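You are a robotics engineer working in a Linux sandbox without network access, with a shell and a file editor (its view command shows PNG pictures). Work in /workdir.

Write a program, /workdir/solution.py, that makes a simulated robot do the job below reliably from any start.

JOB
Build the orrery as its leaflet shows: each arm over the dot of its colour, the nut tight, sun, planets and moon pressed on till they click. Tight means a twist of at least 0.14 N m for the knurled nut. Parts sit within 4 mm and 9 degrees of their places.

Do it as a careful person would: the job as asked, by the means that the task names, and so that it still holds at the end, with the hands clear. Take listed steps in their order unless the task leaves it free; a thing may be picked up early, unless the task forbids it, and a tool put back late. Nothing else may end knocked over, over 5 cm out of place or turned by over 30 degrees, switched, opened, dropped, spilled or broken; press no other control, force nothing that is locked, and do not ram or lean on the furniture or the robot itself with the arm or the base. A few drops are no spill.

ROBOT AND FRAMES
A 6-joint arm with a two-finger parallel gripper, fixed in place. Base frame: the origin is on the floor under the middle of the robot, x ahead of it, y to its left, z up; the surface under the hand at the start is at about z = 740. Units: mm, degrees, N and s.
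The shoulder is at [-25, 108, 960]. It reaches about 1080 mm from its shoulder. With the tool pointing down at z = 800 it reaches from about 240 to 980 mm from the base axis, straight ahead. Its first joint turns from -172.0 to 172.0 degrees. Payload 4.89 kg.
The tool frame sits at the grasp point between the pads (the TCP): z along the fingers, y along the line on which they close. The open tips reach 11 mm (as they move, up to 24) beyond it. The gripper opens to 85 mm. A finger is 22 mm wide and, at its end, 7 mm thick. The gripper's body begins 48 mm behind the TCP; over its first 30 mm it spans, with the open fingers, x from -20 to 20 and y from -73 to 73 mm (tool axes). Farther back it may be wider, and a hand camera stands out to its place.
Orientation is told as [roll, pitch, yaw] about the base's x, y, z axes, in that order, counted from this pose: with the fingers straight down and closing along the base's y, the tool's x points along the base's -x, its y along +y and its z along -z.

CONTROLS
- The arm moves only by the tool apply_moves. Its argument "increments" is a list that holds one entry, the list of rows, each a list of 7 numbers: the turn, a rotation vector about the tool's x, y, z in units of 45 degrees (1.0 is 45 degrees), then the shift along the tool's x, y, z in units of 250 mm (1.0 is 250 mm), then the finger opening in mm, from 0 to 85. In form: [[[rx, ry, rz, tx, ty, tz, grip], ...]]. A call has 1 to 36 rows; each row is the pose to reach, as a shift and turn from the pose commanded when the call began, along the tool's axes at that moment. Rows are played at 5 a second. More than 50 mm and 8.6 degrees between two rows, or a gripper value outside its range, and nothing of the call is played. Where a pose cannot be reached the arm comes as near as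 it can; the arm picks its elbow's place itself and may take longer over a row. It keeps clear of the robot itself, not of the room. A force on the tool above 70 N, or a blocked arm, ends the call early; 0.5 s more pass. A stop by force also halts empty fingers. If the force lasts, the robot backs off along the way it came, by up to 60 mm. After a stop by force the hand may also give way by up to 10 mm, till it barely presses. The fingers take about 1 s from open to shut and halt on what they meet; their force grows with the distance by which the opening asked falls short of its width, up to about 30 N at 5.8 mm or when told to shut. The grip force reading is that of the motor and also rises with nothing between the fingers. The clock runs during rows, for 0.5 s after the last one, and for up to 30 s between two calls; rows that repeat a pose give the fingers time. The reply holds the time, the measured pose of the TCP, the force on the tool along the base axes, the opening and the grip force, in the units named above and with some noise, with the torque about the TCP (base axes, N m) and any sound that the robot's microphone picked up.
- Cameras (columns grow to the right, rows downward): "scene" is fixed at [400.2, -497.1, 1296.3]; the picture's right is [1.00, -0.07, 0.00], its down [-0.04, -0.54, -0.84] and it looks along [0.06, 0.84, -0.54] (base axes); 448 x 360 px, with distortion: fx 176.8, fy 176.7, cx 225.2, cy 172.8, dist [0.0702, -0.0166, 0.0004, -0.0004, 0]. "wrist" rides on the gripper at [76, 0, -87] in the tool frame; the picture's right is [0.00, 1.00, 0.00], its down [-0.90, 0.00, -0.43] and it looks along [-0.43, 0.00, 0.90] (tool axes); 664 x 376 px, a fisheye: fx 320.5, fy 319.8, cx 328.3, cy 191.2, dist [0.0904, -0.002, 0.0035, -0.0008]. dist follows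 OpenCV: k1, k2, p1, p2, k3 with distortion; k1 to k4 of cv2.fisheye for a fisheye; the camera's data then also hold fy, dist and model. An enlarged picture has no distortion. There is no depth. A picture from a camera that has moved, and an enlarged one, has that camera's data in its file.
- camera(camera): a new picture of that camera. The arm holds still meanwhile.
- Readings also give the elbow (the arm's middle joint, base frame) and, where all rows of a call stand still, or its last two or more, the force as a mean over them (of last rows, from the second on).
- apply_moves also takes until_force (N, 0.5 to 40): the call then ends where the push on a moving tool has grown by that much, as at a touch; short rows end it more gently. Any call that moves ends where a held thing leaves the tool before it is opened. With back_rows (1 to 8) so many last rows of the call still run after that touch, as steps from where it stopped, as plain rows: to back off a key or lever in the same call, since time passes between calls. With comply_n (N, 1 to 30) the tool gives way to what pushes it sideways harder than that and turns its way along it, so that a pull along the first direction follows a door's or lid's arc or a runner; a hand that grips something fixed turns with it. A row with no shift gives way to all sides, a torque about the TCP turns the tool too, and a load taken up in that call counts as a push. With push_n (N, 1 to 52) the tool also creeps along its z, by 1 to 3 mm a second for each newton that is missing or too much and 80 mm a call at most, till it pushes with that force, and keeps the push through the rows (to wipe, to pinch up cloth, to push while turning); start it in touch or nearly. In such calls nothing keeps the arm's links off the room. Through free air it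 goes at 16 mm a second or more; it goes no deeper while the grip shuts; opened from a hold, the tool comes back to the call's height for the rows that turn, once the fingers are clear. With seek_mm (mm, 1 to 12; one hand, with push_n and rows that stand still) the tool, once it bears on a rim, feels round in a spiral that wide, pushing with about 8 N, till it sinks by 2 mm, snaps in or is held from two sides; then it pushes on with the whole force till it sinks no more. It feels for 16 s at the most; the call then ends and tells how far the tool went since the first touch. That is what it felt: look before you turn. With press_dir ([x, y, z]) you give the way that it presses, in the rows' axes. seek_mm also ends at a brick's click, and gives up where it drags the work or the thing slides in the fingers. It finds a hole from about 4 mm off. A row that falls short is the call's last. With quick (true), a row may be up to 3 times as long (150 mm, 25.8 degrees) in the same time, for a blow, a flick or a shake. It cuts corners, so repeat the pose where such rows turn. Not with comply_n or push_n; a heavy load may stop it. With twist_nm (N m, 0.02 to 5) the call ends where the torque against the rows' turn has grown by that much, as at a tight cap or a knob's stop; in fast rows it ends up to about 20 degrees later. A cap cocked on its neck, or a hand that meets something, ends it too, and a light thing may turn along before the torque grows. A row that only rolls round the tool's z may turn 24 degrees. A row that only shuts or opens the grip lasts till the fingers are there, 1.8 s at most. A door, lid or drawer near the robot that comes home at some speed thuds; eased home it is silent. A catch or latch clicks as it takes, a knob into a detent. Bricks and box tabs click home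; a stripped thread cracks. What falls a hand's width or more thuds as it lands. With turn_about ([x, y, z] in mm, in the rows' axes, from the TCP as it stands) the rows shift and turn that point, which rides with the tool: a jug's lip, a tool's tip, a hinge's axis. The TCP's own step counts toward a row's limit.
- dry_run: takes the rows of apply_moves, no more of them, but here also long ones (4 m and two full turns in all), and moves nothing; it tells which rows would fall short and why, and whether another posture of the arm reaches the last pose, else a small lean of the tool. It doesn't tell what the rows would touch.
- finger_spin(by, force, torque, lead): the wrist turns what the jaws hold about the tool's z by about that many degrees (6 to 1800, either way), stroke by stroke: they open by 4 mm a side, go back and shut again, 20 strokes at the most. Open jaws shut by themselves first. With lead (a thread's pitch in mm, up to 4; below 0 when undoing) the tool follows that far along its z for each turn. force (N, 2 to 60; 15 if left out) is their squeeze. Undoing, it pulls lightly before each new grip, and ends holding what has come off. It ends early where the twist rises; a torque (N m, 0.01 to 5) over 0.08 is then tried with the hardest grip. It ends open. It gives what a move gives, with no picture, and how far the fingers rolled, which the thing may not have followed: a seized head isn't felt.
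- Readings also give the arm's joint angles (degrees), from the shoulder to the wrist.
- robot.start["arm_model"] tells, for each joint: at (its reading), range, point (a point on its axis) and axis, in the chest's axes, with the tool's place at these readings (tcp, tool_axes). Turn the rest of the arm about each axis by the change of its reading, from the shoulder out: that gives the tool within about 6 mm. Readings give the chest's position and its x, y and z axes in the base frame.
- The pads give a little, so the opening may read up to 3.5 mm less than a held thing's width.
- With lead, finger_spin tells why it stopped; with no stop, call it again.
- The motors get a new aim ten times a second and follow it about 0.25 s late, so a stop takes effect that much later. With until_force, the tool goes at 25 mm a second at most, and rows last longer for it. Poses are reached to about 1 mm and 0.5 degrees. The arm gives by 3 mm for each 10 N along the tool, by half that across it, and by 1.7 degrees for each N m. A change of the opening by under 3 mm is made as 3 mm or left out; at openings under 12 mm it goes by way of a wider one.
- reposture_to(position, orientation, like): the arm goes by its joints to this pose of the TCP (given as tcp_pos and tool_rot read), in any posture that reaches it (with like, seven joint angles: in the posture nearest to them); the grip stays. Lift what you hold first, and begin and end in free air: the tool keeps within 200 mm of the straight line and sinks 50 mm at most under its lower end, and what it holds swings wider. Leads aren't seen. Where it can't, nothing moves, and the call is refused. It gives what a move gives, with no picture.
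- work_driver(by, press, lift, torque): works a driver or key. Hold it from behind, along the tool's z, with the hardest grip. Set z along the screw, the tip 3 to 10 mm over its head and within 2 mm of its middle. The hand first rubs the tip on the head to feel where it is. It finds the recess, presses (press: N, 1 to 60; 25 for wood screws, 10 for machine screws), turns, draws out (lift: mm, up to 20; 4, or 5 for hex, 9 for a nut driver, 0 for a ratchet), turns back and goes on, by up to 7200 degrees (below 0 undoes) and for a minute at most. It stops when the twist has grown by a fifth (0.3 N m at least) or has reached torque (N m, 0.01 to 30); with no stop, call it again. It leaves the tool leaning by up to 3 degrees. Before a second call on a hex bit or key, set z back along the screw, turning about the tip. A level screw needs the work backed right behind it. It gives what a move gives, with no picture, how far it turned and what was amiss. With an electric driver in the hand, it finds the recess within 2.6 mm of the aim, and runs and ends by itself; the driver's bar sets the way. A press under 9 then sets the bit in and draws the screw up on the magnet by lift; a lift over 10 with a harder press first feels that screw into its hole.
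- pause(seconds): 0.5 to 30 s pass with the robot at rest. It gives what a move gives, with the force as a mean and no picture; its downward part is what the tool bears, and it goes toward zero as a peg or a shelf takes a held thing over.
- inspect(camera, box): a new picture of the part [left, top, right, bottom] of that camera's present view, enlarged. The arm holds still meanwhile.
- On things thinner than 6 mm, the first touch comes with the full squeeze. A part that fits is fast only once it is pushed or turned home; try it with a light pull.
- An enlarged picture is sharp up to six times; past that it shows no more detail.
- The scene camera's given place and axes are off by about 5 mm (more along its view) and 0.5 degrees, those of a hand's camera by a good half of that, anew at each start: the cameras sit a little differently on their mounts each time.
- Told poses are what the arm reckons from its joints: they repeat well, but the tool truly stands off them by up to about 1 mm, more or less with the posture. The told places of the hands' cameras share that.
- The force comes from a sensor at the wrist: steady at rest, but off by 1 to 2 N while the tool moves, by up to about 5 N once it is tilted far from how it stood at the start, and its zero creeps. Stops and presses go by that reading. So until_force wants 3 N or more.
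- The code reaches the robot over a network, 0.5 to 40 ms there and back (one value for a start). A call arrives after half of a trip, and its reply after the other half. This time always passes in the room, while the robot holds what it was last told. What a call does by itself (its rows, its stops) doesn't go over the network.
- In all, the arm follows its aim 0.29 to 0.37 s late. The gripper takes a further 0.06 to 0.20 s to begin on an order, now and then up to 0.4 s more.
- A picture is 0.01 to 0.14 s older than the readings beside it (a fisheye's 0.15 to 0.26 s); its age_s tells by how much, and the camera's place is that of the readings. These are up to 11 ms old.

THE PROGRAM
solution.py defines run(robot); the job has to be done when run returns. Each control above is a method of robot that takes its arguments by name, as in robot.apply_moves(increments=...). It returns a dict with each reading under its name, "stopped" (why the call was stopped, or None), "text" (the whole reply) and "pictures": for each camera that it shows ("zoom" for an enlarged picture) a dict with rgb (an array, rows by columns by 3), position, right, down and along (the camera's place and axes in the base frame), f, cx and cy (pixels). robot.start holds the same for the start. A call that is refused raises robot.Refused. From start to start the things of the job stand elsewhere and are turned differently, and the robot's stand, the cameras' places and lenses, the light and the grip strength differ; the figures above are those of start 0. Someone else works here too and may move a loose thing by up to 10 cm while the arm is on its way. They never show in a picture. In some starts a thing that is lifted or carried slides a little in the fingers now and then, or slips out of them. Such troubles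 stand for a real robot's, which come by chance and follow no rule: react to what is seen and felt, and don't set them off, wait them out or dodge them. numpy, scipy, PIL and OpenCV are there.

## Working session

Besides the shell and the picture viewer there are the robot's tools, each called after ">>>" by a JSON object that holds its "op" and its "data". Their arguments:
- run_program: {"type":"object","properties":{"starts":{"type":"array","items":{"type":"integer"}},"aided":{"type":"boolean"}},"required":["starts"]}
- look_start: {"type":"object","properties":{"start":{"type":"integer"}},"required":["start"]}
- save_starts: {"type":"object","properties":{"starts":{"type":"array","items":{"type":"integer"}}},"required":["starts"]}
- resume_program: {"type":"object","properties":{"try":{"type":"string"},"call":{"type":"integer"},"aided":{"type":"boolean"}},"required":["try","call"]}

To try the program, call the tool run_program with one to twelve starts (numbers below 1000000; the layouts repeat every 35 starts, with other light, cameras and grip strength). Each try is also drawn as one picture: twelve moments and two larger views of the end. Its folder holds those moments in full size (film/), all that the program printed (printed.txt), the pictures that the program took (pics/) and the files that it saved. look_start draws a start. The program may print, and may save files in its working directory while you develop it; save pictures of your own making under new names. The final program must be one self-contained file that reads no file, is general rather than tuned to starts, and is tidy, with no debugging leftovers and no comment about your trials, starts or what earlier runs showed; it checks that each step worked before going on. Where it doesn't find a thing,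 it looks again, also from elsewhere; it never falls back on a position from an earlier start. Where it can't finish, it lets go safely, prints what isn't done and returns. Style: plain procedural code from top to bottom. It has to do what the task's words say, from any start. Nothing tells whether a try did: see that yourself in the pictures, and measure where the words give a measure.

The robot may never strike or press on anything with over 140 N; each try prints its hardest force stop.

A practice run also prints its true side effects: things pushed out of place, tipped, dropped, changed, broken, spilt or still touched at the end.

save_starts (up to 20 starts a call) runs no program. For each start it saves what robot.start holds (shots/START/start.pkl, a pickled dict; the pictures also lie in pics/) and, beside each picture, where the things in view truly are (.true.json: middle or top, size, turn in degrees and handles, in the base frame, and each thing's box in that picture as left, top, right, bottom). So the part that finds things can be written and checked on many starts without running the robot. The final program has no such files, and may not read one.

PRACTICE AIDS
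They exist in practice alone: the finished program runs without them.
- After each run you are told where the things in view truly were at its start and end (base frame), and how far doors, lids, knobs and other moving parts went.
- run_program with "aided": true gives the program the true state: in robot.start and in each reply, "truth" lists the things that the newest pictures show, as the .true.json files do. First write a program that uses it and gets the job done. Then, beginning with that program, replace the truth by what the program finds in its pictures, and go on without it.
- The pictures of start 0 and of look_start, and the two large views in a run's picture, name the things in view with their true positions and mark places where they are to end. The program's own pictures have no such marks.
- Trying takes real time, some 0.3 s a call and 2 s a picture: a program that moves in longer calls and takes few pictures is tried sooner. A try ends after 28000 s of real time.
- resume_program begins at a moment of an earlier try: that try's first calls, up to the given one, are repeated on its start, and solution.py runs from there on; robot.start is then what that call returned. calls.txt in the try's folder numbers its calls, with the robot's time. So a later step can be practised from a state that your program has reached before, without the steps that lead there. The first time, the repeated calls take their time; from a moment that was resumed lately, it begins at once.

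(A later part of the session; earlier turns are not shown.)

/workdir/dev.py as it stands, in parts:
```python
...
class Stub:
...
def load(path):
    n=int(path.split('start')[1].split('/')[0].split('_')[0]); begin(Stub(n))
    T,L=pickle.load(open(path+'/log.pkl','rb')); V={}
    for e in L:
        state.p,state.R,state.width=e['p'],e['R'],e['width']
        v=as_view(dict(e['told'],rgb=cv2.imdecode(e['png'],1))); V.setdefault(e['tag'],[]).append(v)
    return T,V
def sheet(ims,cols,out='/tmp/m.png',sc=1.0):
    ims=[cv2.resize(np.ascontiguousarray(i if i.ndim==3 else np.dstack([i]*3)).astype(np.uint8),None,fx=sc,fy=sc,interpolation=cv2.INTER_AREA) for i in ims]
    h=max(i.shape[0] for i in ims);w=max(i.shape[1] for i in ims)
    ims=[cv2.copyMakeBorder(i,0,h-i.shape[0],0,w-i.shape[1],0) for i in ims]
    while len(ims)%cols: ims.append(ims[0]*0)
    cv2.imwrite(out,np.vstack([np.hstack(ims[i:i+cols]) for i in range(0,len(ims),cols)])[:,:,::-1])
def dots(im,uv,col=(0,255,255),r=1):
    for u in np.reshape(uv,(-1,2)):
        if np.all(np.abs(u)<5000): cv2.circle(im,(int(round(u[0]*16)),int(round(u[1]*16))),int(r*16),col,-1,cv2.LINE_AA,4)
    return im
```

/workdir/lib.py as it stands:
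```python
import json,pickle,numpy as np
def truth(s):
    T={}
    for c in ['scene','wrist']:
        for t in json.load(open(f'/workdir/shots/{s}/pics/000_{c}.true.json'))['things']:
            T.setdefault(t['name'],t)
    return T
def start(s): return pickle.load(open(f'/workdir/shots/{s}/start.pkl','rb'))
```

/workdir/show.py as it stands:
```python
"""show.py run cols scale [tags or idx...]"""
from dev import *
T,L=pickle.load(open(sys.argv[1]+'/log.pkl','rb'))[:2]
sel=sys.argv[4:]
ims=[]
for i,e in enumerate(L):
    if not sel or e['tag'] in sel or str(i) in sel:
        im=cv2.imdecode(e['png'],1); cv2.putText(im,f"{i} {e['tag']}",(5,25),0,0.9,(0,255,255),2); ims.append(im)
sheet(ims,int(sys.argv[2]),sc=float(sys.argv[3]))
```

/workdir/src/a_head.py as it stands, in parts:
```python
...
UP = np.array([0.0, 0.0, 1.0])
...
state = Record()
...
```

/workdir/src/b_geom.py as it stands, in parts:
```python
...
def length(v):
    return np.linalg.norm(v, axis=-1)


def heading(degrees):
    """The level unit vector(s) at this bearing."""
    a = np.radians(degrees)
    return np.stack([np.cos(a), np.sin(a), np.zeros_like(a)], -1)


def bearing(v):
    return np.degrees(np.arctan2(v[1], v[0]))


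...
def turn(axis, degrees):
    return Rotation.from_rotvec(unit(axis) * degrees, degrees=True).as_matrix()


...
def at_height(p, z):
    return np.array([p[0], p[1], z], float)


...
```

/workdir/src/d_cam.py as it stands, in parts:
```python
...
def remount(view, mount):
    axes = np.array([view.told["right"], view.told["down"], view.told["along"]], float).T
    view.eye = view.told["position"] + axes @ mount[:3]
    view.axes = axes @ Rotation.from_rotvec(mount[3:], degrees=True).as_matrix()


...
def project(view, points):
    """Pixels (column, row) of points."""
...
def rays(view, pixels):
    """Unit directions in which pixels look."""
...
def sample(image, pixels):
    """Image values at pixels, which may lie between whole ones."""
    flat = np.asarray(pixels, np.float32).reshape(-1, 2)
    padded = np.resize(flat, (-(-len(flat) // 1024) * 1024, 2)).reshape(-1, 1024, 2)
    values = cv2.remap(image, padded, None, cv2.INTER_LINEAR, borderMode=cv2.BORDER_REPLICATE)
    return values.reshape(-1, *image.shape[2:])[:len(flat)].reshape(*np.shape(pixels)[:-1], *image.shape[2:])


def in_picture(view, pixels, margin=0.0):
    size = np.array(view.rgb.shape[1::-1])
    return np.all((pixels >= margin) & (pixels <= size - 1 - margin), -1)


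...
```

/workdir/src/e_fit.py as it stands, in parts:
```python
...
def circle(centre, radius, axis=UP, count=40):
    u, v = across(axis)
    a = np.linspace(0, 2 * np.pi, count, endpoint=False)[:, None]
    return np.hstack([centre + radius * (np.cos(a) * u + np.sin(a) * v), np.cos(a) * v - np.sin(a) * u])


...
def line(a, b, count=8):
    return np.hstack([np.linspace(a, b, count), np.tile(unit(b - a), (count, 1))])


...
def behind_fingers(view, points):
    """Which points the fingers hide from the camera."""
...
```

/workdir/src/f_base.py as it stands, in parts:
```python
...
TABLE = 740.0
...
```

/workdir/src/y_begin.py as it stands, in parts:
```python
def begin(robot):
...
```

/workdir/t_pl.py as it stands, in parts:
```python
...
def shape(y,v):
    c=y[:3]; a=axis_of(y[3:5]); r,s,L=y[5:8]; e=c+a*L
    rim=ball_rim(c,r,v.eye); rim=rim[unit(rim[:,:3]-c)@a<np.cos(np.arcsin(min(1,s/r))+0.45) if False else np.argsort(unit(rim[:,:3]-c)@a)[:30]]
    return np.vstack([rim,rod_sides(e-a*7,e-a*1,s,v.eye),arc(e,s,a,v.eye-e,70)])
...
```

```bash
cd /workdir && head -50 runs/017_start3/printed.txt | sed 's/  */ /g; s/stopped in row/row/; s/: the force on the tool changed by as much as was aske//' | cut -c1-135; python3 show.py runs/017_start3 9 0.27 hand pin press done 'white moon' 'orange planet' 'red planet'
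```

```text
[636.44 283.52 -45.52] [-2.1 -2.42 1.42 -0.35 -0.11 -0.17] 0.11705573698334334
look white moon [825.37 256.07 745.28] [ 0.97 -0.23 -0.06] 0.79 88
20 grip p [825.3 256.3 766. ] F [0.38 0.09 0.56] T [-0.01 0.09 0. ] w 12.0 26.4 | | 
in hand [-0.08 -0.24 20.72] [ 0.13 0.07 21.28] [-1. -0. 0.06] [-1. 0.01 0.03] 0.98 88
26 put p [559.8 30.4 766.1] F [-0.44 0.15 3.61] T [0.01 0.03 0.01] w 12.0 26.3 | row 8 | 
[-0.29 0.51 -0.58]
look white moon [559.88 30.52 744.76] [ 1. -0.01 -0.04] 0.89 88
lean 49.68877841308298 u 2.4538916896391645
39 grip p [549. 30.8 765.5] F [-1.42 0.91 -0.45] T [-0.15 -0.22 -0.1 ] w 12.0 25.8 | | 
in hand [-8.71 0.05 21.74] [-7.41 -0.06 22.42] [ 0.62 -0. 0.79] [0.57 0. 0.82] 0.69 88
45 put p [541.4 30.2 769.2] F [-0.8 0.7 0.1] T [-0.12 -0.14 -0.06] w 12.0 25.3 | row 7 | 
[ 0.2 0.05 -0.68]
look white moon [559. 30.21 754.26] [ 0. -0. -1.] 0.86 0
58 grip p [558.5 29.9 773.3] F [-0.38 -0.18 1.12] T [-0.03 -0.01 0.01] w 12.0 25.7 | | 
in hand [-0.57 0.44 19.03] [-1.02 0.28 20.07] [-0. 0. 1.] [-0. -0. 1.] 0.74 0
pin [494.73 203.67 796. ] [494.94 204.26 795.09 8.42 5.97 1.92 1.31] 0.9765625
68 push3 p [494.1 203.6 827.3] F [ 0.4 -0.31 1.26] T [0.02 0. 0. ] w 12.0 25.4 | | 
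end-pin [ 0.09 -0.12 -3.45]
!! 70 heard: snap ['heard']
70 push6 p [494.1 203.7 820.9] F [ 0.04 -0.07 3.59] T [0.02 0.06 0.01] w 12.0 25.0 | | heard: snap
end-pin [ 0.03 -0.03 -9.86]
71 push10 p [494.2 203.8 820.9] F [-1.32 0.61 9.2 ] T [-0.02 0.09 0.01] w 12.0 25.7 | | 
end-pin [ 0.13 0.07 -9.86]
72 push15 p [494.1 203.8 820.9] F [-1.21 0.37 14.24] T [-0.03 0.05 0.01] w 12.0 25.5 | | 
end-pin [ 0.22 0.04 -9.85]
73 push20 p [494.2 203.8 820.9] F [-1.08 -0.2 19.63] T [-0.03 0.09 0.01] w 12.0 25.9 | | 
end-pin [ 0.32 0.04 -9.85]
74 push30 p [494.1 203.8 820.9] F [-1.26 -0.26 28.49] T [-0.01 0.03 0.01] w 12.0 25.9 | | 
end-pin [ 0.39 0.13 -9.84]
{'name': 'white moon', 'centre': [495.0, 204.0, 798.0], 'size': [12.0, 11.0, 21.0], 'yaw': 100.0, 'tilt': 0, 'foot_top_z': [788.0, 809.
look orange planet [637.19 -86.43 753.72] [-0.15 -0.92 -0.37] 0.84 69
87 grip p [637.3 -86.5 765.7] F [ 0.05 -0.06 0.72] T [ 0.02 -0.02 0.01] w 29.6 26.0 | | 
in hand [-0.07 0.14 11.98] [ 0.38 -0.01 12.76] [ 0.93 -0. 0.37] [0.93 0.01 0.37] 0.92 69
93 put p [559.5 29.4 765.6] F [ 0.2 -0.3 0.6] T [0.01 0.01 0.01] w 29.6 25.7 | row 7 | 
[-0.12 -0.53 -0.66]
look orange planet [559.61 29.26 753.45] [ 0.93 0. -0.37] 0.69 69
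lean 30.31382345704894 u 8.885134333711123
106 grip p [554.1 29.3 767.5] F [-0.92 0.57 0. ] T [-0.11 -0.16 -0.04] w 29.6 26.0 | | 
in hand [-2.31 0.04 14.91] [-1.67 0.22 15.55] [0.62 0. 0.79] [ 0.62 -0. 0.79] 0.81 69
112 put p [549.8 29.7 774.8] F [-0.9 1. -0.1] T [-0.17 -0.17 -0.07] w 29.6 25.4 | row 7 | 
[ 0.71 -0.12 -1.01]
look orange planet [559.89 30. 763.95] [-0.01 0. -1. ] 0.57 0
!! 123 heard: thud ['heard']
125 grip p [559.9 29.7 779.7] F [0.17 0.05 0.36] T [0.02 0.02 0.01] w 0.0 20.6 | | 
in hand [-0.02 0.27 15.75] [-0.02 0.27 15.75] [0.01 0. 1. ] [0.01 0. 1. ] 0.0 77
pin [388. 427.55 820. ] [388.49 427.55 820.17 8.53 5.94 1.84 1.4 ] 0.875
135 push3 p [388.3 427.5 856. ] F [ 0.17 -0.11 0.31] T [0.02 0. 0.02] w 0.0 20.8 | | 
end-pin [-0.22 0.15 -4.53]
137 push6 p [388.2 427.6 843.2] F [-0.12 -0.39 2.5 ] T [-0.04 0.04 0.01] w 0.0 16.0 | | 
end-pin [ -0.33 0.32 -17.33]
```

View /tmp/m.png

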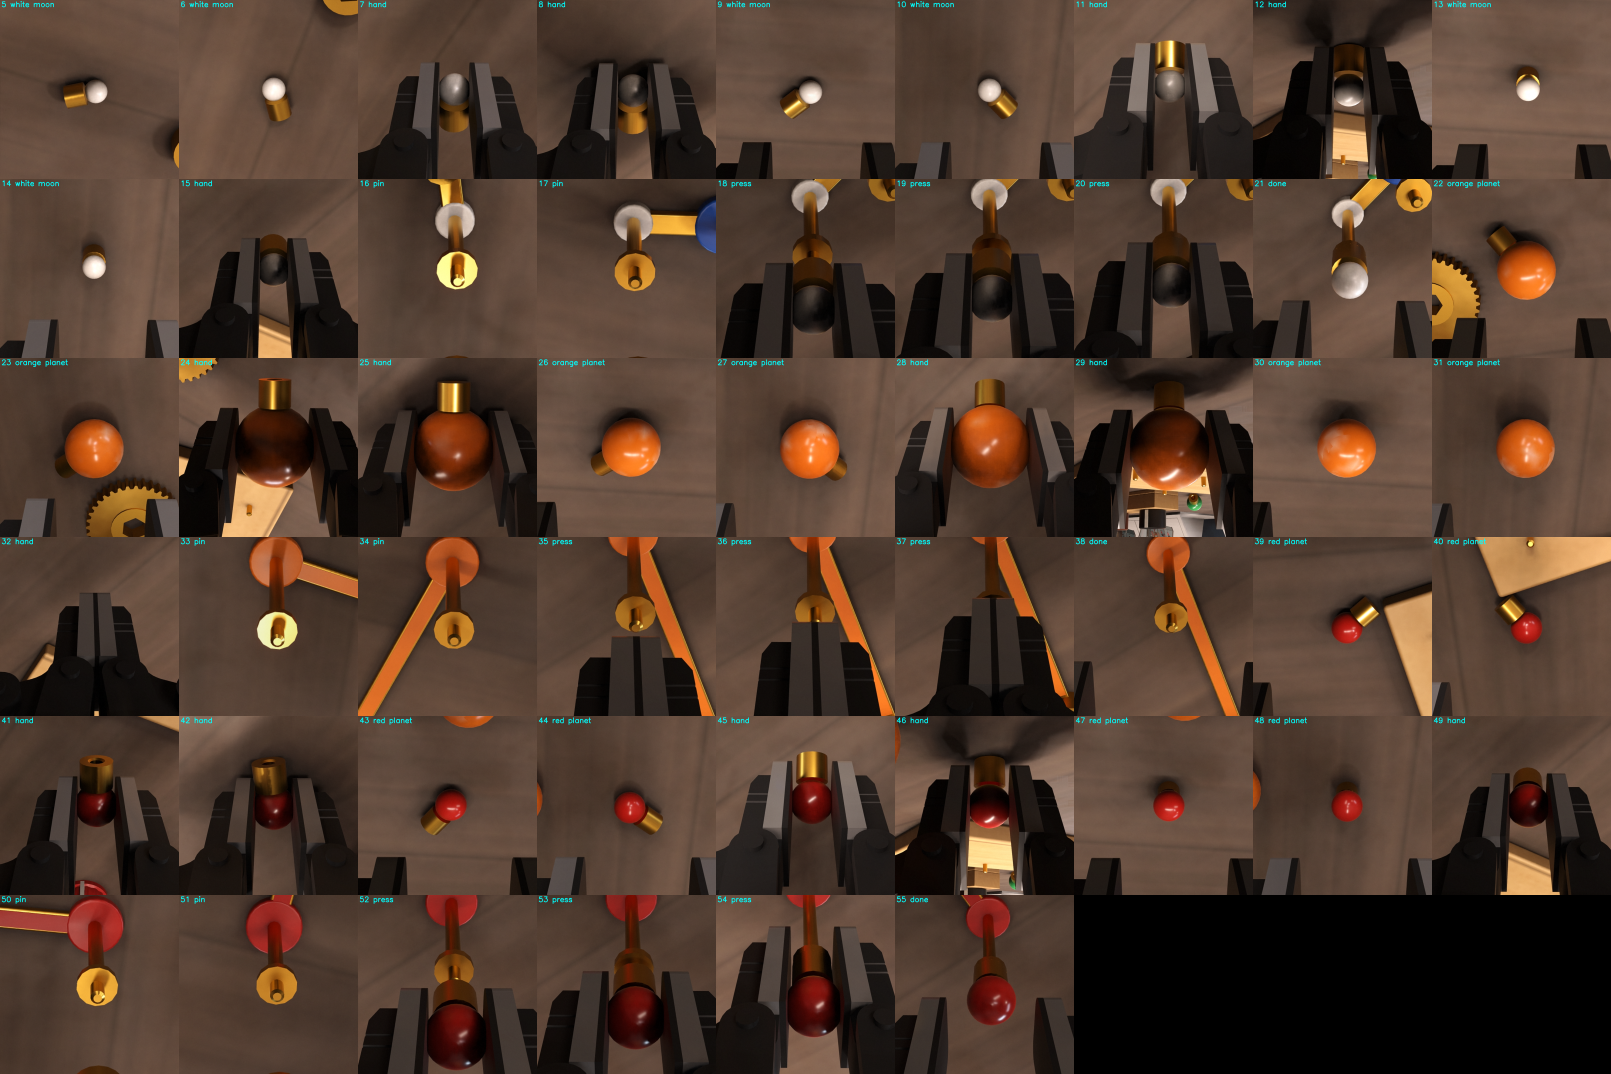

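```bash
cd /workdir
python3 -c "
from dev import *
ims=[]
for n in (13,24):
    T,V=load(f'runs/011_start{n}'); ims+=[V['wide'][i].rgb for i in (0,2,4,5,7,9)]
sheet(ims,3,sc=0.8)
"
```

```text
(no output)
```

View /tmp/m.png

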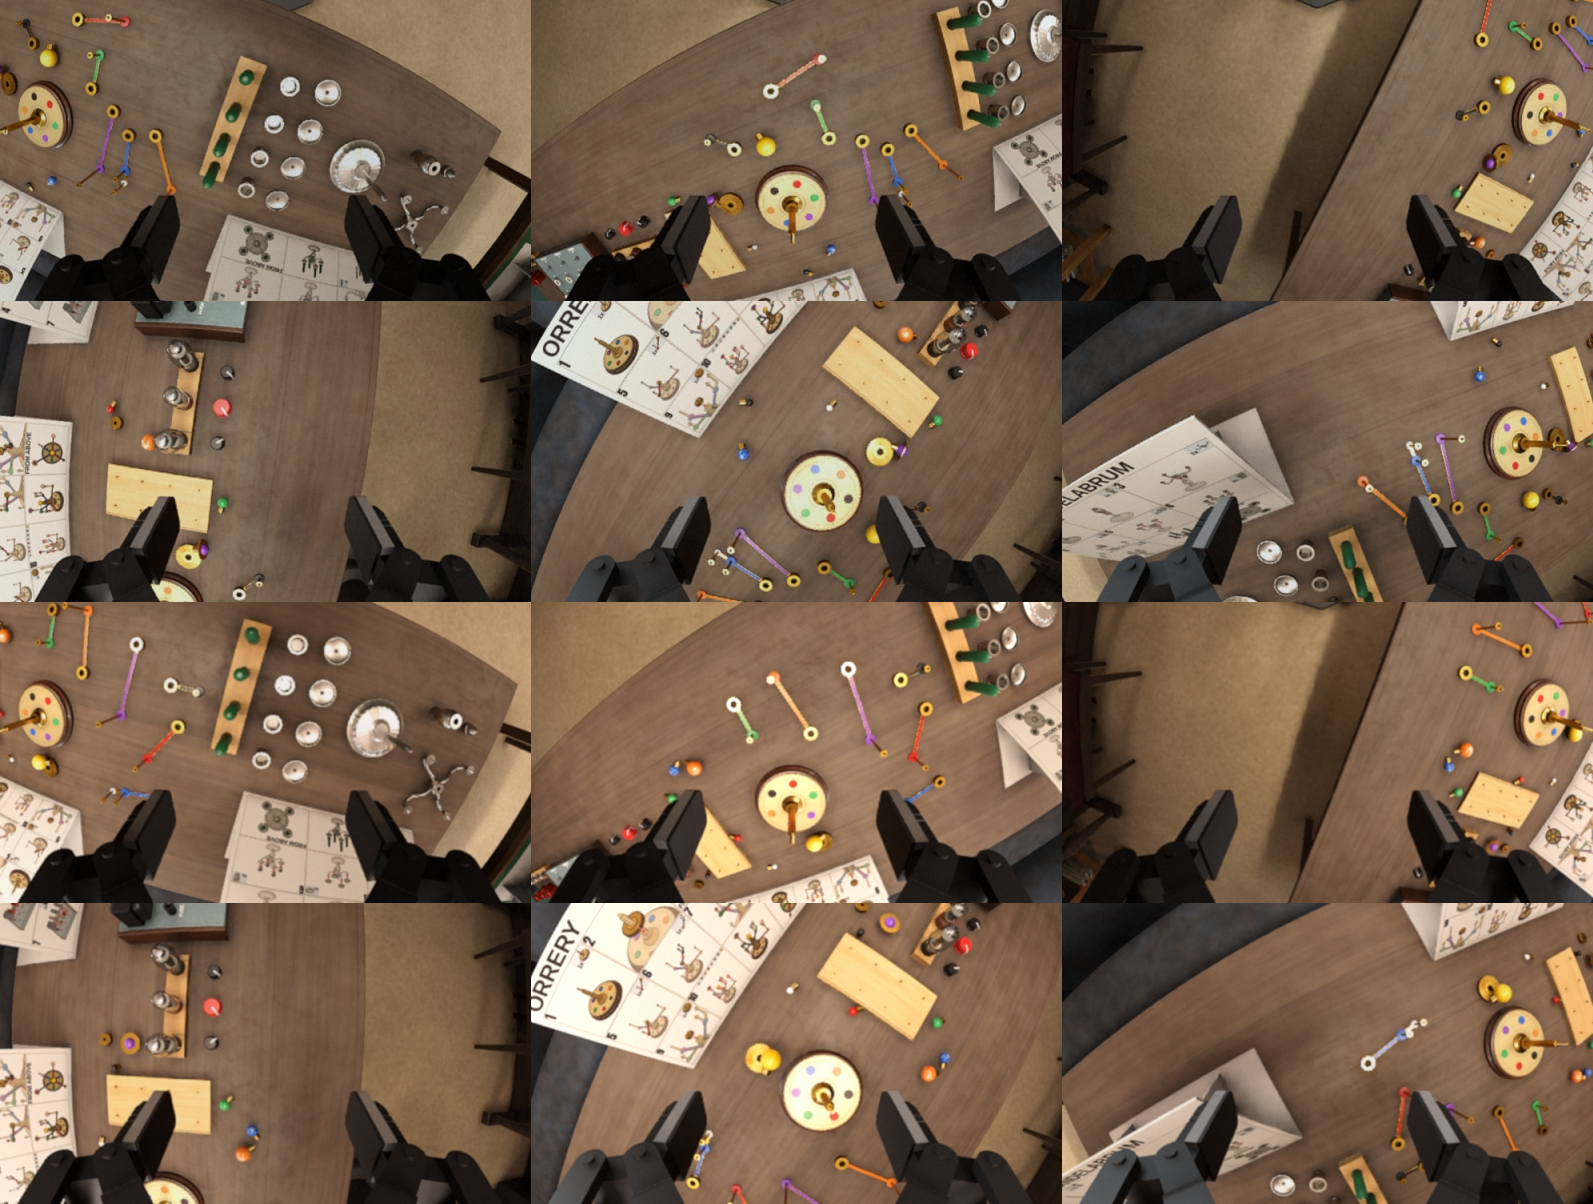

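```bash
cd /workdir && cat > src/g_map.py <<'E'
# ---------------------------------------------------------------- the height of what stands on the table

CELL = 2.0
MAP_HALF = 760.0
CLUTTER_HEIGHT, LEAFLET_HEIGHT = 130.0, 340.0


def disc(radius):
    size = 2 * int(round(radius)) + 1
    return cv2.getStructuringElement(cv2.MORPH_ELLIPSE, (size, size))


def level_grid(corner, count, step, z):
    """Points of a square grid; x grows along a row and y from row to row."""
    y, x = np.mgrid[:count, :count] * step
    return np.stack([x + corner[0], y + corner[1], np.full(x.shape, float(z))], -1)


def tints(view):
    """For each pixel: how much redder, bluer and brighter it is than the table (logarithms)."""
    if not hasattr(view, "tint"):
        logs = np.log(cv2.GaussianBlur(view.rgb.astype(np.float32), (0, 0), 0.8) + 6)
        tint = np.stack([logs[..., 0] - logs[..., 1], logs[..., 2] - logs[..., 1], logs.mean(-1)], -1)
        coarse = tint[::6, ::6].reshape(-1, 3)
        brown = coarse[(coarse[:, 0] > 0.08) & (coarse[:, 0] < 0.5) & (coarse[:, 1] > -0.33) & (coarse[:, 1] < 0)
                       & (coarse[:, 2] > 3.7) & (coarse[:, 2] < 5.2)]
        brown = brown if len(brown) > 50 else coarse
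        tries = brown[::max(1, len(brown) // 150)]
        near = length((tries[:, None] - brown) / [0.04, 0.04, 0.3]) < 1
        view.tint = tint - np.median(brown[near[near.sum(1).argmax()]], 0)
    return view.tint


def table_mask(view):
    tint = tints(view)
    return (length(tint[..., :2]) < 0.085) & (tint[..., 2] > -0.75) & (tint[..., 2] < 0.42)


def paper_mask(view):
    tint = tints(view)
    paper = ((tint[..., 0] < -0.07) & (tint[..., 1] > 0.02) & (tint[..., 2] > 0.0)).astype(np.uint8)
    paper = cv2.morphologyEx(cv2.morphologyEx(paper, cv2.MORPH_CLOSE, disc(3)), cv2.MORPH_OPEN, disc(5))
    count, labels, stats, _ = cv2.connectedComponentsWithStats(paper)
    sheets = np.zeros_like(paper)
    for i in range(1, count):
        if stats[i, cv2.CC_STAT_AREA] > 1500:
            cv2.fillConvexPoly(sheets, cv2.convexHull(cv2.findNonZero((labels == i).astype(np.uint8))), 1)
    return cv2.dilate(sheets, disc(3)) > 0


def shadow_on_levels(view, mask, levels):
    """For each level, which cells of the map a mask of the picture covers."""
    count, step = int(MAP_HALF / CELL), 2 * CELL
    wide = level_grid(view.eye[:2] - 900, 600, 3.0, TABLE)
    pixels = project(view, wide)
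    flat = (sample(mask.astype(np.float32), pixels) > 0.5) & in_picture(view, pixels, 2)
    covered = []
    for height in levels:
        scale = (view.eye[2] - TABLE) / (view.eye[2] - TABLE - height)
        offset = ((state.corner - view.eye[:2]) * scale + 900) / 3.0
        warp = np.array([[scale * step / 3.0, 0, offset[0]], [0, scale * step / 3.0, offset[1]]])
        covered.append(cv2.warpAffine(flat.astype(np.uint8), warp, (count, count),
                                      flags=cv2.INTER_NEAREST | cv2.WARP_INVERSE_MAP))
    return np.array(covered)


def carve_clutter(views, solids):
    """Maps how high other things may stand: wherever no view sees past to the table or to a known solid."""
    levels = np.r_[0:60:4.0, 60:LEAFLET_HEIGHT:10.0]
    to_table, on_paper, off_paper = 0, 0, 0
    for view in views:
        pixels = np.mgrid[:view.rgb.shape[0], :view.rgb.shape[1]][::-1].transpose(1, 2, 0)
        clear = ~behind_fingers(view, view.eye + 400 * rays(view, pixels)) & (tints(view)[..., 2] > -1.1)
        known = np.zeros(view.rgb.shape[:2], np.uint8)
        for points in solids:
            cv2.fillConvexPoly(known, cv2.convexHull(project(view, points).round().astype(np.int32)), 1)
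        table = (table_mask(view) | (cv2.dilate(known, disc(3)) > 0)) & clear
        table = cv2.morphologyEx(table.astype(np.uint8), cv2.MORPH_OPEN, disc(3)) > 0
        paper = paper_mask(view)
        to_table = to_table + shadow_on_levels(view, table, levels)
        on_paper = on_paper + shadow_on_levels(view, paper & clear, levels)
        off_paper = off_paper + shadow_on_levels(view, clear & ~paper, levels)
    leaflet = (on_paper >= 2) & (off_paper == 0)
    solid = (to_table == 0) & (leaflet | (levels < CLUTTER_HEIGHT)[:, None, None])
    standing = np.cumprod(solid, 0) | leaflet
    heights = (standing * np.r_[levels[1:], LEAFLET_HEIGHT][:, None, None]).max(0).astype(np.float32)
    state.clutter = TABLE + cv2.resize(heights, None, fx=2, fy=2, interpolation=cv2.INTER_NEAREST)
    return to_table


E
cat > t_map.py <<'E'
from dev import *
MOUNT=pickle.load(open('mount.pkl','rb')); BASE=pickle.load(open('base.pkl','rb'))
ims=[];ms=[]
for n in (2,3,7,13,24):
    T,V=load(f'runs/011_start{n}')
    for v in sum(V.values(),[]): remount(v,MOUNT[n])
    state.corner=BASE[n][:2]-MAP_HALF; t0=time.time()
    tt=carve_clutter(V['wide'],[]); print(time.time()-t0)
    im=cv2.applyColorMap(np.clip((state.clutter-TABLE)**.5*13.8,0,255).astype(np.uint8),cv2.COLORMAP_TURBO)[:,:,::-1]
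    ims.append(im[::-1])
    for v in (V['wide'][1],V['wide'][7]):
        m=v.rgb.copy(); m[table_mask(v)]//=3; m[paper_mask(v),2]=0; ms.append(m)
sheet(ims,3,sc=0.66); sheet(ms[:9],3,'/tmp/n.png',0.75)
E
python3 t_map.py
```

```text
4.713458776473999
4.257517099380493
4.216919183731079
4.281275987625122
4.134558439254761
```

View /tmp/m.png

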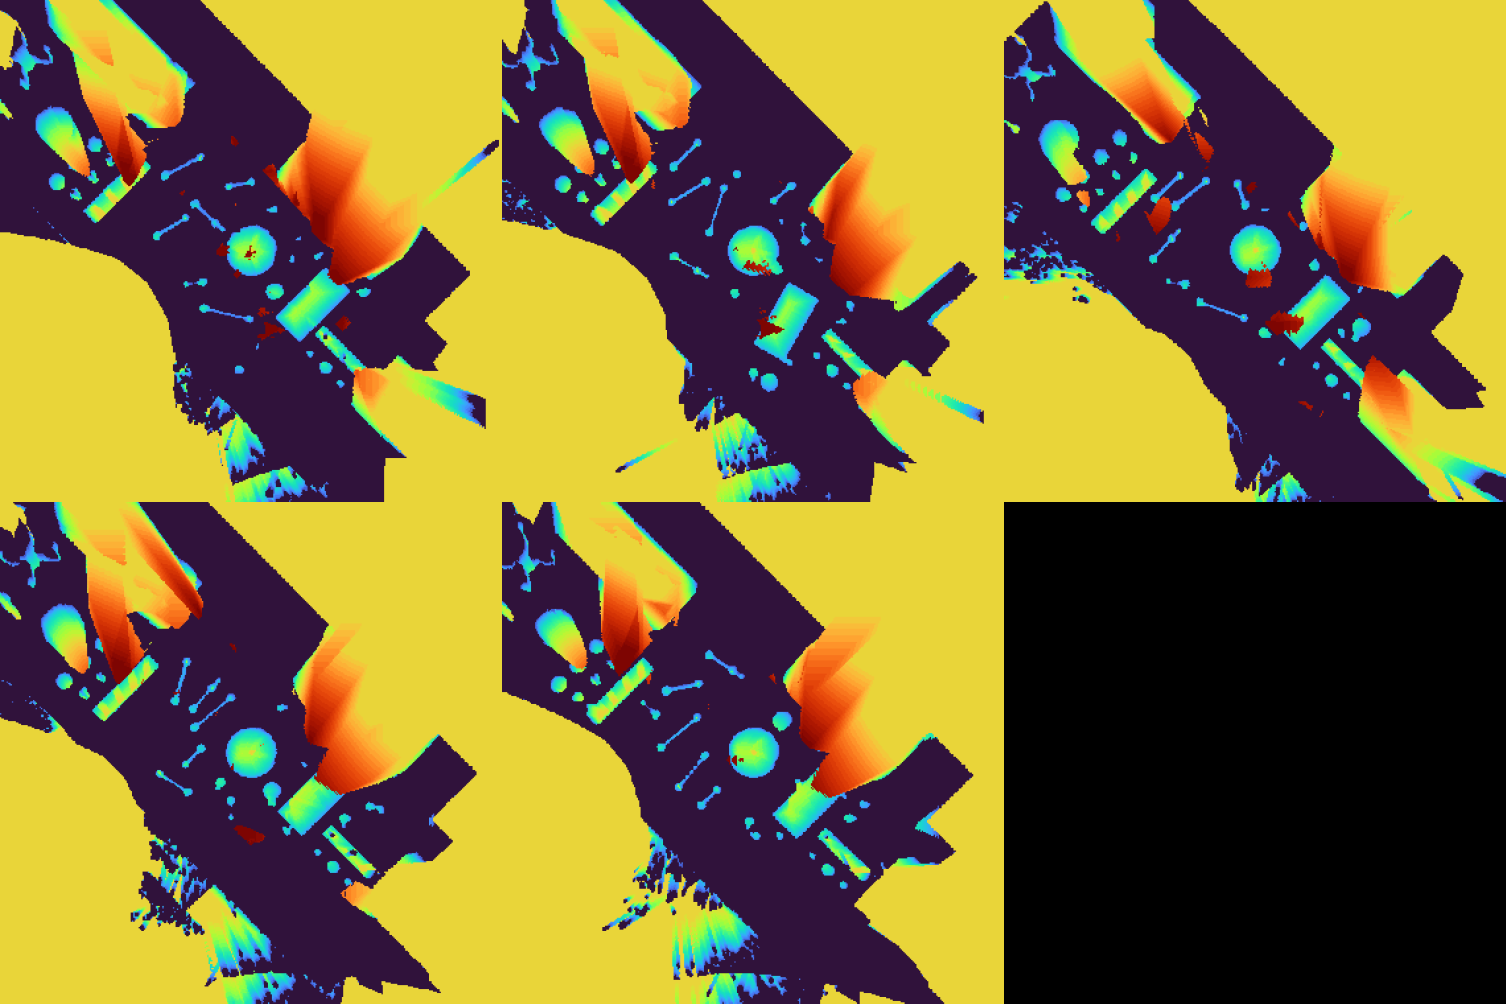

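View /tmp/n.png

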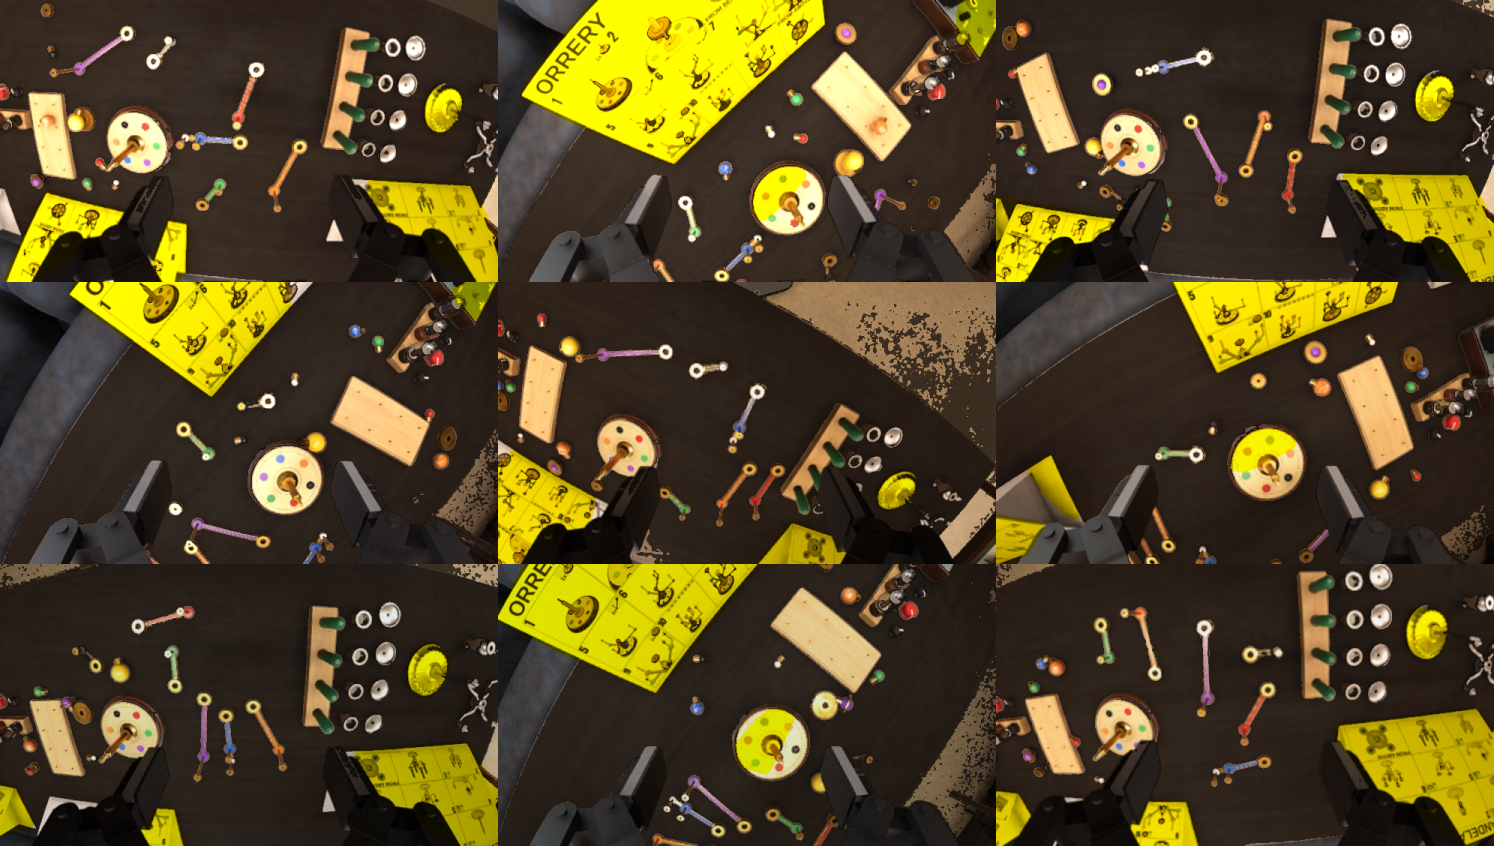

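```bash
cd /workdir && python3 -c "
from dev import *
A=np.full((760,760,3),255,np.uint8);B=A.copy();C=A.copy()
out=[]
for n in range(35):
    begin(Stub(n)); T=truth(n); b=np.array(T['orrery base']['centre']); pan=bearing(b-state.arm.origin); y=T['orrery base']['yaw']
    out.append((n,round(pan),round(length((b-state.arm.origin)[:2])),round(y),[round(x) for x in state.p],round(bearing(state.p-state.arm.origin))))
    for k,t in T.items():
        c=np.array(t['centre']); col=(255,0,0) if 'arm' in k else (0,160,0) if 'base' in k else (0,0,255)
        q=turn(UP,-pan)@(c-b); dots(A,[380+q[0]*.6,380-q[1]*.6],col,2)
        q=turn(UP,-y)@(c-b); dots(B,[380+q[0]*.6,380-q[1]*.6],col,2)
        q=turn(UP,-pan)@(c-state.arm.origin); dots(C,[50+q[0]*.6,380-q[1]*.6],col,2)
for I in (A,B):
    for r in (200,400,600): cv2.circle(I,(380,380),int(r*.6),(150,150,150))
for r in (200,400,600,800,1000): cv2.circle(C,(50,380),int(r*.6),(150,150,150))
sheet([A,B,C],3,sc=.7); print(out[::2])
"
```

```text
[(0, 19, 758, -34, [441, 471, 1101], 51), (2, 29, 636, -45, [232, 422, 1043], 68), (4, 22, 708, 48, [378, 315, 1017], 45), (6, 23, 753, 49, [570, 86, 1044], 10), (8, 7, 650, -86, [521, 206, 1079], 24), (10, 28, 718, -51, [245, 425, 1061], 66), (12, 17, 692, -45, [574, 245, 1087], 25), (14, 31, 685, -45, [457, -6, 1012], -1), (16, 30, 684, -45, [488, 330, 1016], 38), (18, 14, 626, -21, [360, 253, 1002], 40), (20, 27, 654, -44, [473, 200, 1071], 26), (22, 56, 770, 134, [-68, 549, 1054], 103), (24, 17, 692, -45, [586, -158, 1097], -17), (26, 29, 636, -45, [557, -66, 1098], -8), (28, 31, 691, -41, [518, 215, 1026], 25), (30, 33, 774, -42, [440, -104, 1015], -15), (32, 30, 631, -45, [479, 278, 1052], 34), (34, 17, 692, -45, [393, 406, 1065], 51)]
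```

View /tmp/m.png

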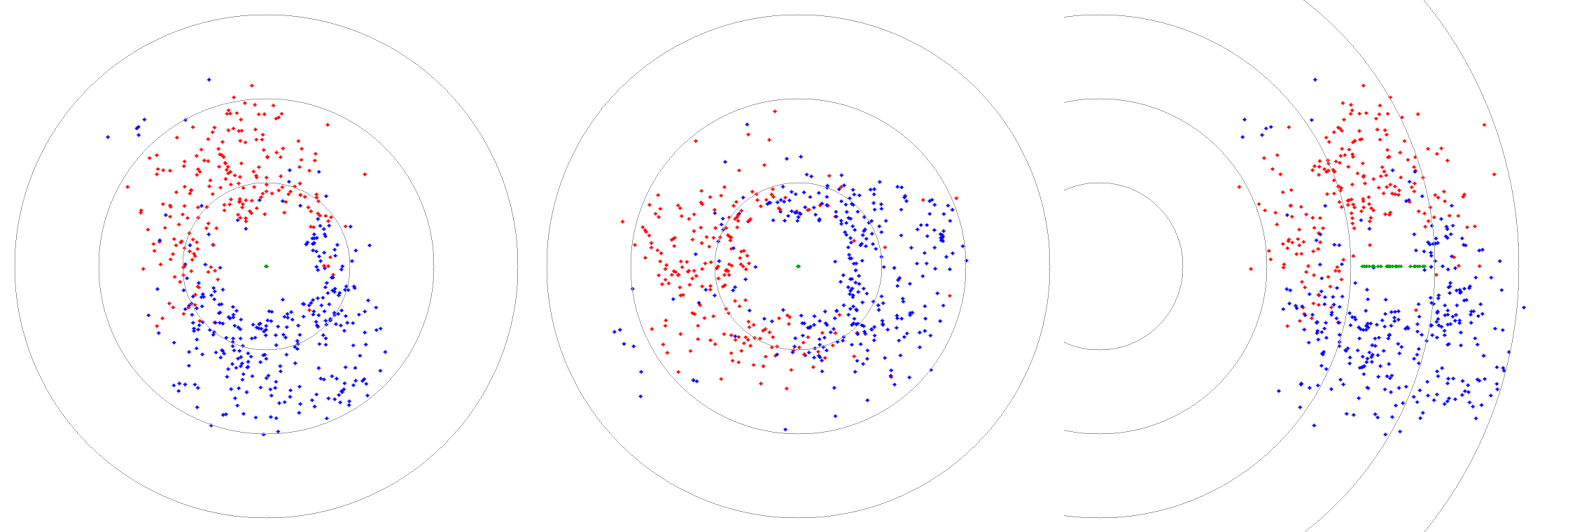

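```bash
cd /workdir && cat > t_col.py <<'E'
from dev import *
MOUNT=pickle.load(open('mount.pkl','rb')); BASE=pickle.load(open('base.pkl','rb'))
S={}
for n in (2,3,7,13,24):
    T,V=load(f'runs/011_start{n}')
    for v in sum(V.values(),[]): remount(v,MOUNT[n])
    print(n,[np.median(v.rgb[table_mask(v)],0) for v in (V['survey'][2],V['survey'][7],V['red planet'][0],V['base'][0])])
    for name,t in T.items():
        c=np.array(t['centre'])
        if 'arm' in name: P={name:at_height(c,744)+heading(t['yaw'])*np.linspace(-8,0,5)[:,None],'hub':circle(at_height(c-heading(t['yaw'])*(t['size'][0]/2-13),752),10,count=8)[:,:3]}
        elif 'base' in name: P={'dial':circle(at_height(c,763),58,count=12)[:,:3]}
        elif 'nut' in name or 'gear' in name: P={name:circle(at_height(c,751),9,count=8)[:,:3]}
        else:
            a=heading(t['yaw']+90)*np.sin(np.radians(t['tilt']))-UP*np.cos(np.radians(t['tilt']))
            P={name:circle(c-a*4.8,4,count=8)[:,:3]}
            if t['tilt']>50: P['sleeve']=circle(c+a*(t['size'][2]/2-4.5),2,count=8)[:,:3]
        for k,pts in P.items():
            for v in V['survey']:
                uv=project(v,pts)
                if in_picture(v,uv,5).all() and not behind_fingers(v,pts).any(): S.setdefault(k,[]).append(np.median(sample(tints(v),uv),0))
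for k,x in S.items():
    x=np.array(x); print(f'{k:14s}',len(x),*[np.percentile(x[:,i],[5,50,95]) for i in range(3)])
import colorsys
A=np.full((900,900,3),255,np.uint8)
col={'purple':(160,0,200),'orange':(255,130,0),'red':(255,0,0),'blue':(0,0,255),'green':(0,170,0),'black':(0,0,0),'white':(170,170,170),'yellow':(230,220,0)}
for k,x in S.items():
    for t in x:
        u=(int(330+t[0]*260),int(400-t[1]*200)); c=col.get(k.split()[0],(0,190,190))
        if 'arm' in k: cv2.drawMarker(A,u,c,cv2.MARKER_CROSS,7)
        else: cv2.circle(A,u,3,c,-1 if k!='sleeve' else 1)
cv2.line(A,(330,0),(330,900),0);cv2.line(A,(0,400),(900,400),0)
sheet([A],1)
E
python3 t_col.py
```

```text
2 [array([131., 100.,  79.]), array([128.,  98.,  77.]), array([139., 104.,  82.]), array([147., 111.,  86.])]
3 [array([106.,  81.,  67.]), array([124.,  95.,  78.]), array([115.,  88.,  73.]), array([112.,  85.,  69.])]
7 [array([107.,  78.,  59.]), array([129.,  94.,  72.]), array([122.,  91.,  70.]), array([121.,  88.,  67.])]
13 [array([98., 78., 62.]), array([100.,  79.,  63.]), array([103.,  83.,  67.]), array([103.,  81.,  64.])]
24 [array([114.,  86.,  66.]), array([116.,  86.,  66.]), array([103.,  76.,  58.]), array([135., 100.,  77.])]
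dial           17 [-0.22 -0.13 -0.08] [-0.19 -0.17 -0.05] [0.62 0.67 0.84]
gear wheel     19 [-0.24  0.01  0.14] [-1.4  -0.81  0.02] [-0.18  0.41  0.92]
purple arm     21 [0.02 0.2  0.36] [0.5  0.72 0.97] [0.22 0.46 0.68]
hub            103 [-0.29 -0.11  0.11] [-0.87 -0.51  0.23] [0.08 0.65 1.02]
orange arm     24 [0.07 0.31 0.39] [-0.82 -0.63 -0.13] [0.14 0.29 0.65]
red arm        18 [0.23 0.7  1.01] [-0.09 -0.    0.11] [-0.12  0.05  0.54]
blue arm       24 [-0.75 -0.55 -0.31] [0.45 0.66 0.77] [0.15 0.35 0.7 ]
green arm      19 [-0.95 -0.68 -0.47] [-0.43 -0.25 -0.1 ] [0.18 0.41 0.56]
black arm      19 [-0.14 -0.11 -0.05] [0.04 0.08 0.12] [-0.84 -0.    0.46]
purple planet  20 [0.27 0.39 0.47] [-0.42  0.99  1.12] [-0.37  0.31  0.38]
orange planet  22 [-0.05  0.25  0.54] [-1.21 -0.47 -0.1 ] [-0.14  0.39  0.68]
sleeve         138 [-0.23 -0.01  0.4 ] [-1.21 -0.45  0.13] [-0.73  0.24  0.74]
blue planet    18 [-0.77 -0.54 -0.42] [0.54 0.65 0.78] [0.12 0.31 0.49]
knurled nut    14 [-0.26  0.11  0.18] [-0.85 -0.77 -0.  ] [-0.28  0.14  0.88]
yellow sun     19 [-0.22 -0.09  0.01] [-1.57 -0.89 -0.53] [0.11 0.51 0.66]
green candle   4 [-0.88 -0.75 -0.72] [-0.36 -0.34 -0.32] [-1.14 -0.96 -0.82]
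red planet     15 [0.98 1.2  1.34] [-0.08 -0.02  0.02] [-0.48 -0.29 -0.17]
white moon     20 [-0.23 -0.18 -0.17] [0.12 0.14 0.17] [0.67 0.81 0.9 ]
green planet   20 [-1.08 -0.97 -0.13] [-0.71 -0.43 -0.34] [-0.49  0.12  0.2 ]
black planet   18 [-0.12 -0.09 -0.05] [0.06 0.13 0.16] [-1.   -0.79 -0.72]
big black valve 8 [-0.14 -0.12  0.05] [-0.08  0.05  0.08] [-0.79  0.1   0.31]
brown valve    5 [-0.15 -0.14 -0.01] [-0.03  0.07  0.12] [-0.6   0.28  0.42]
```

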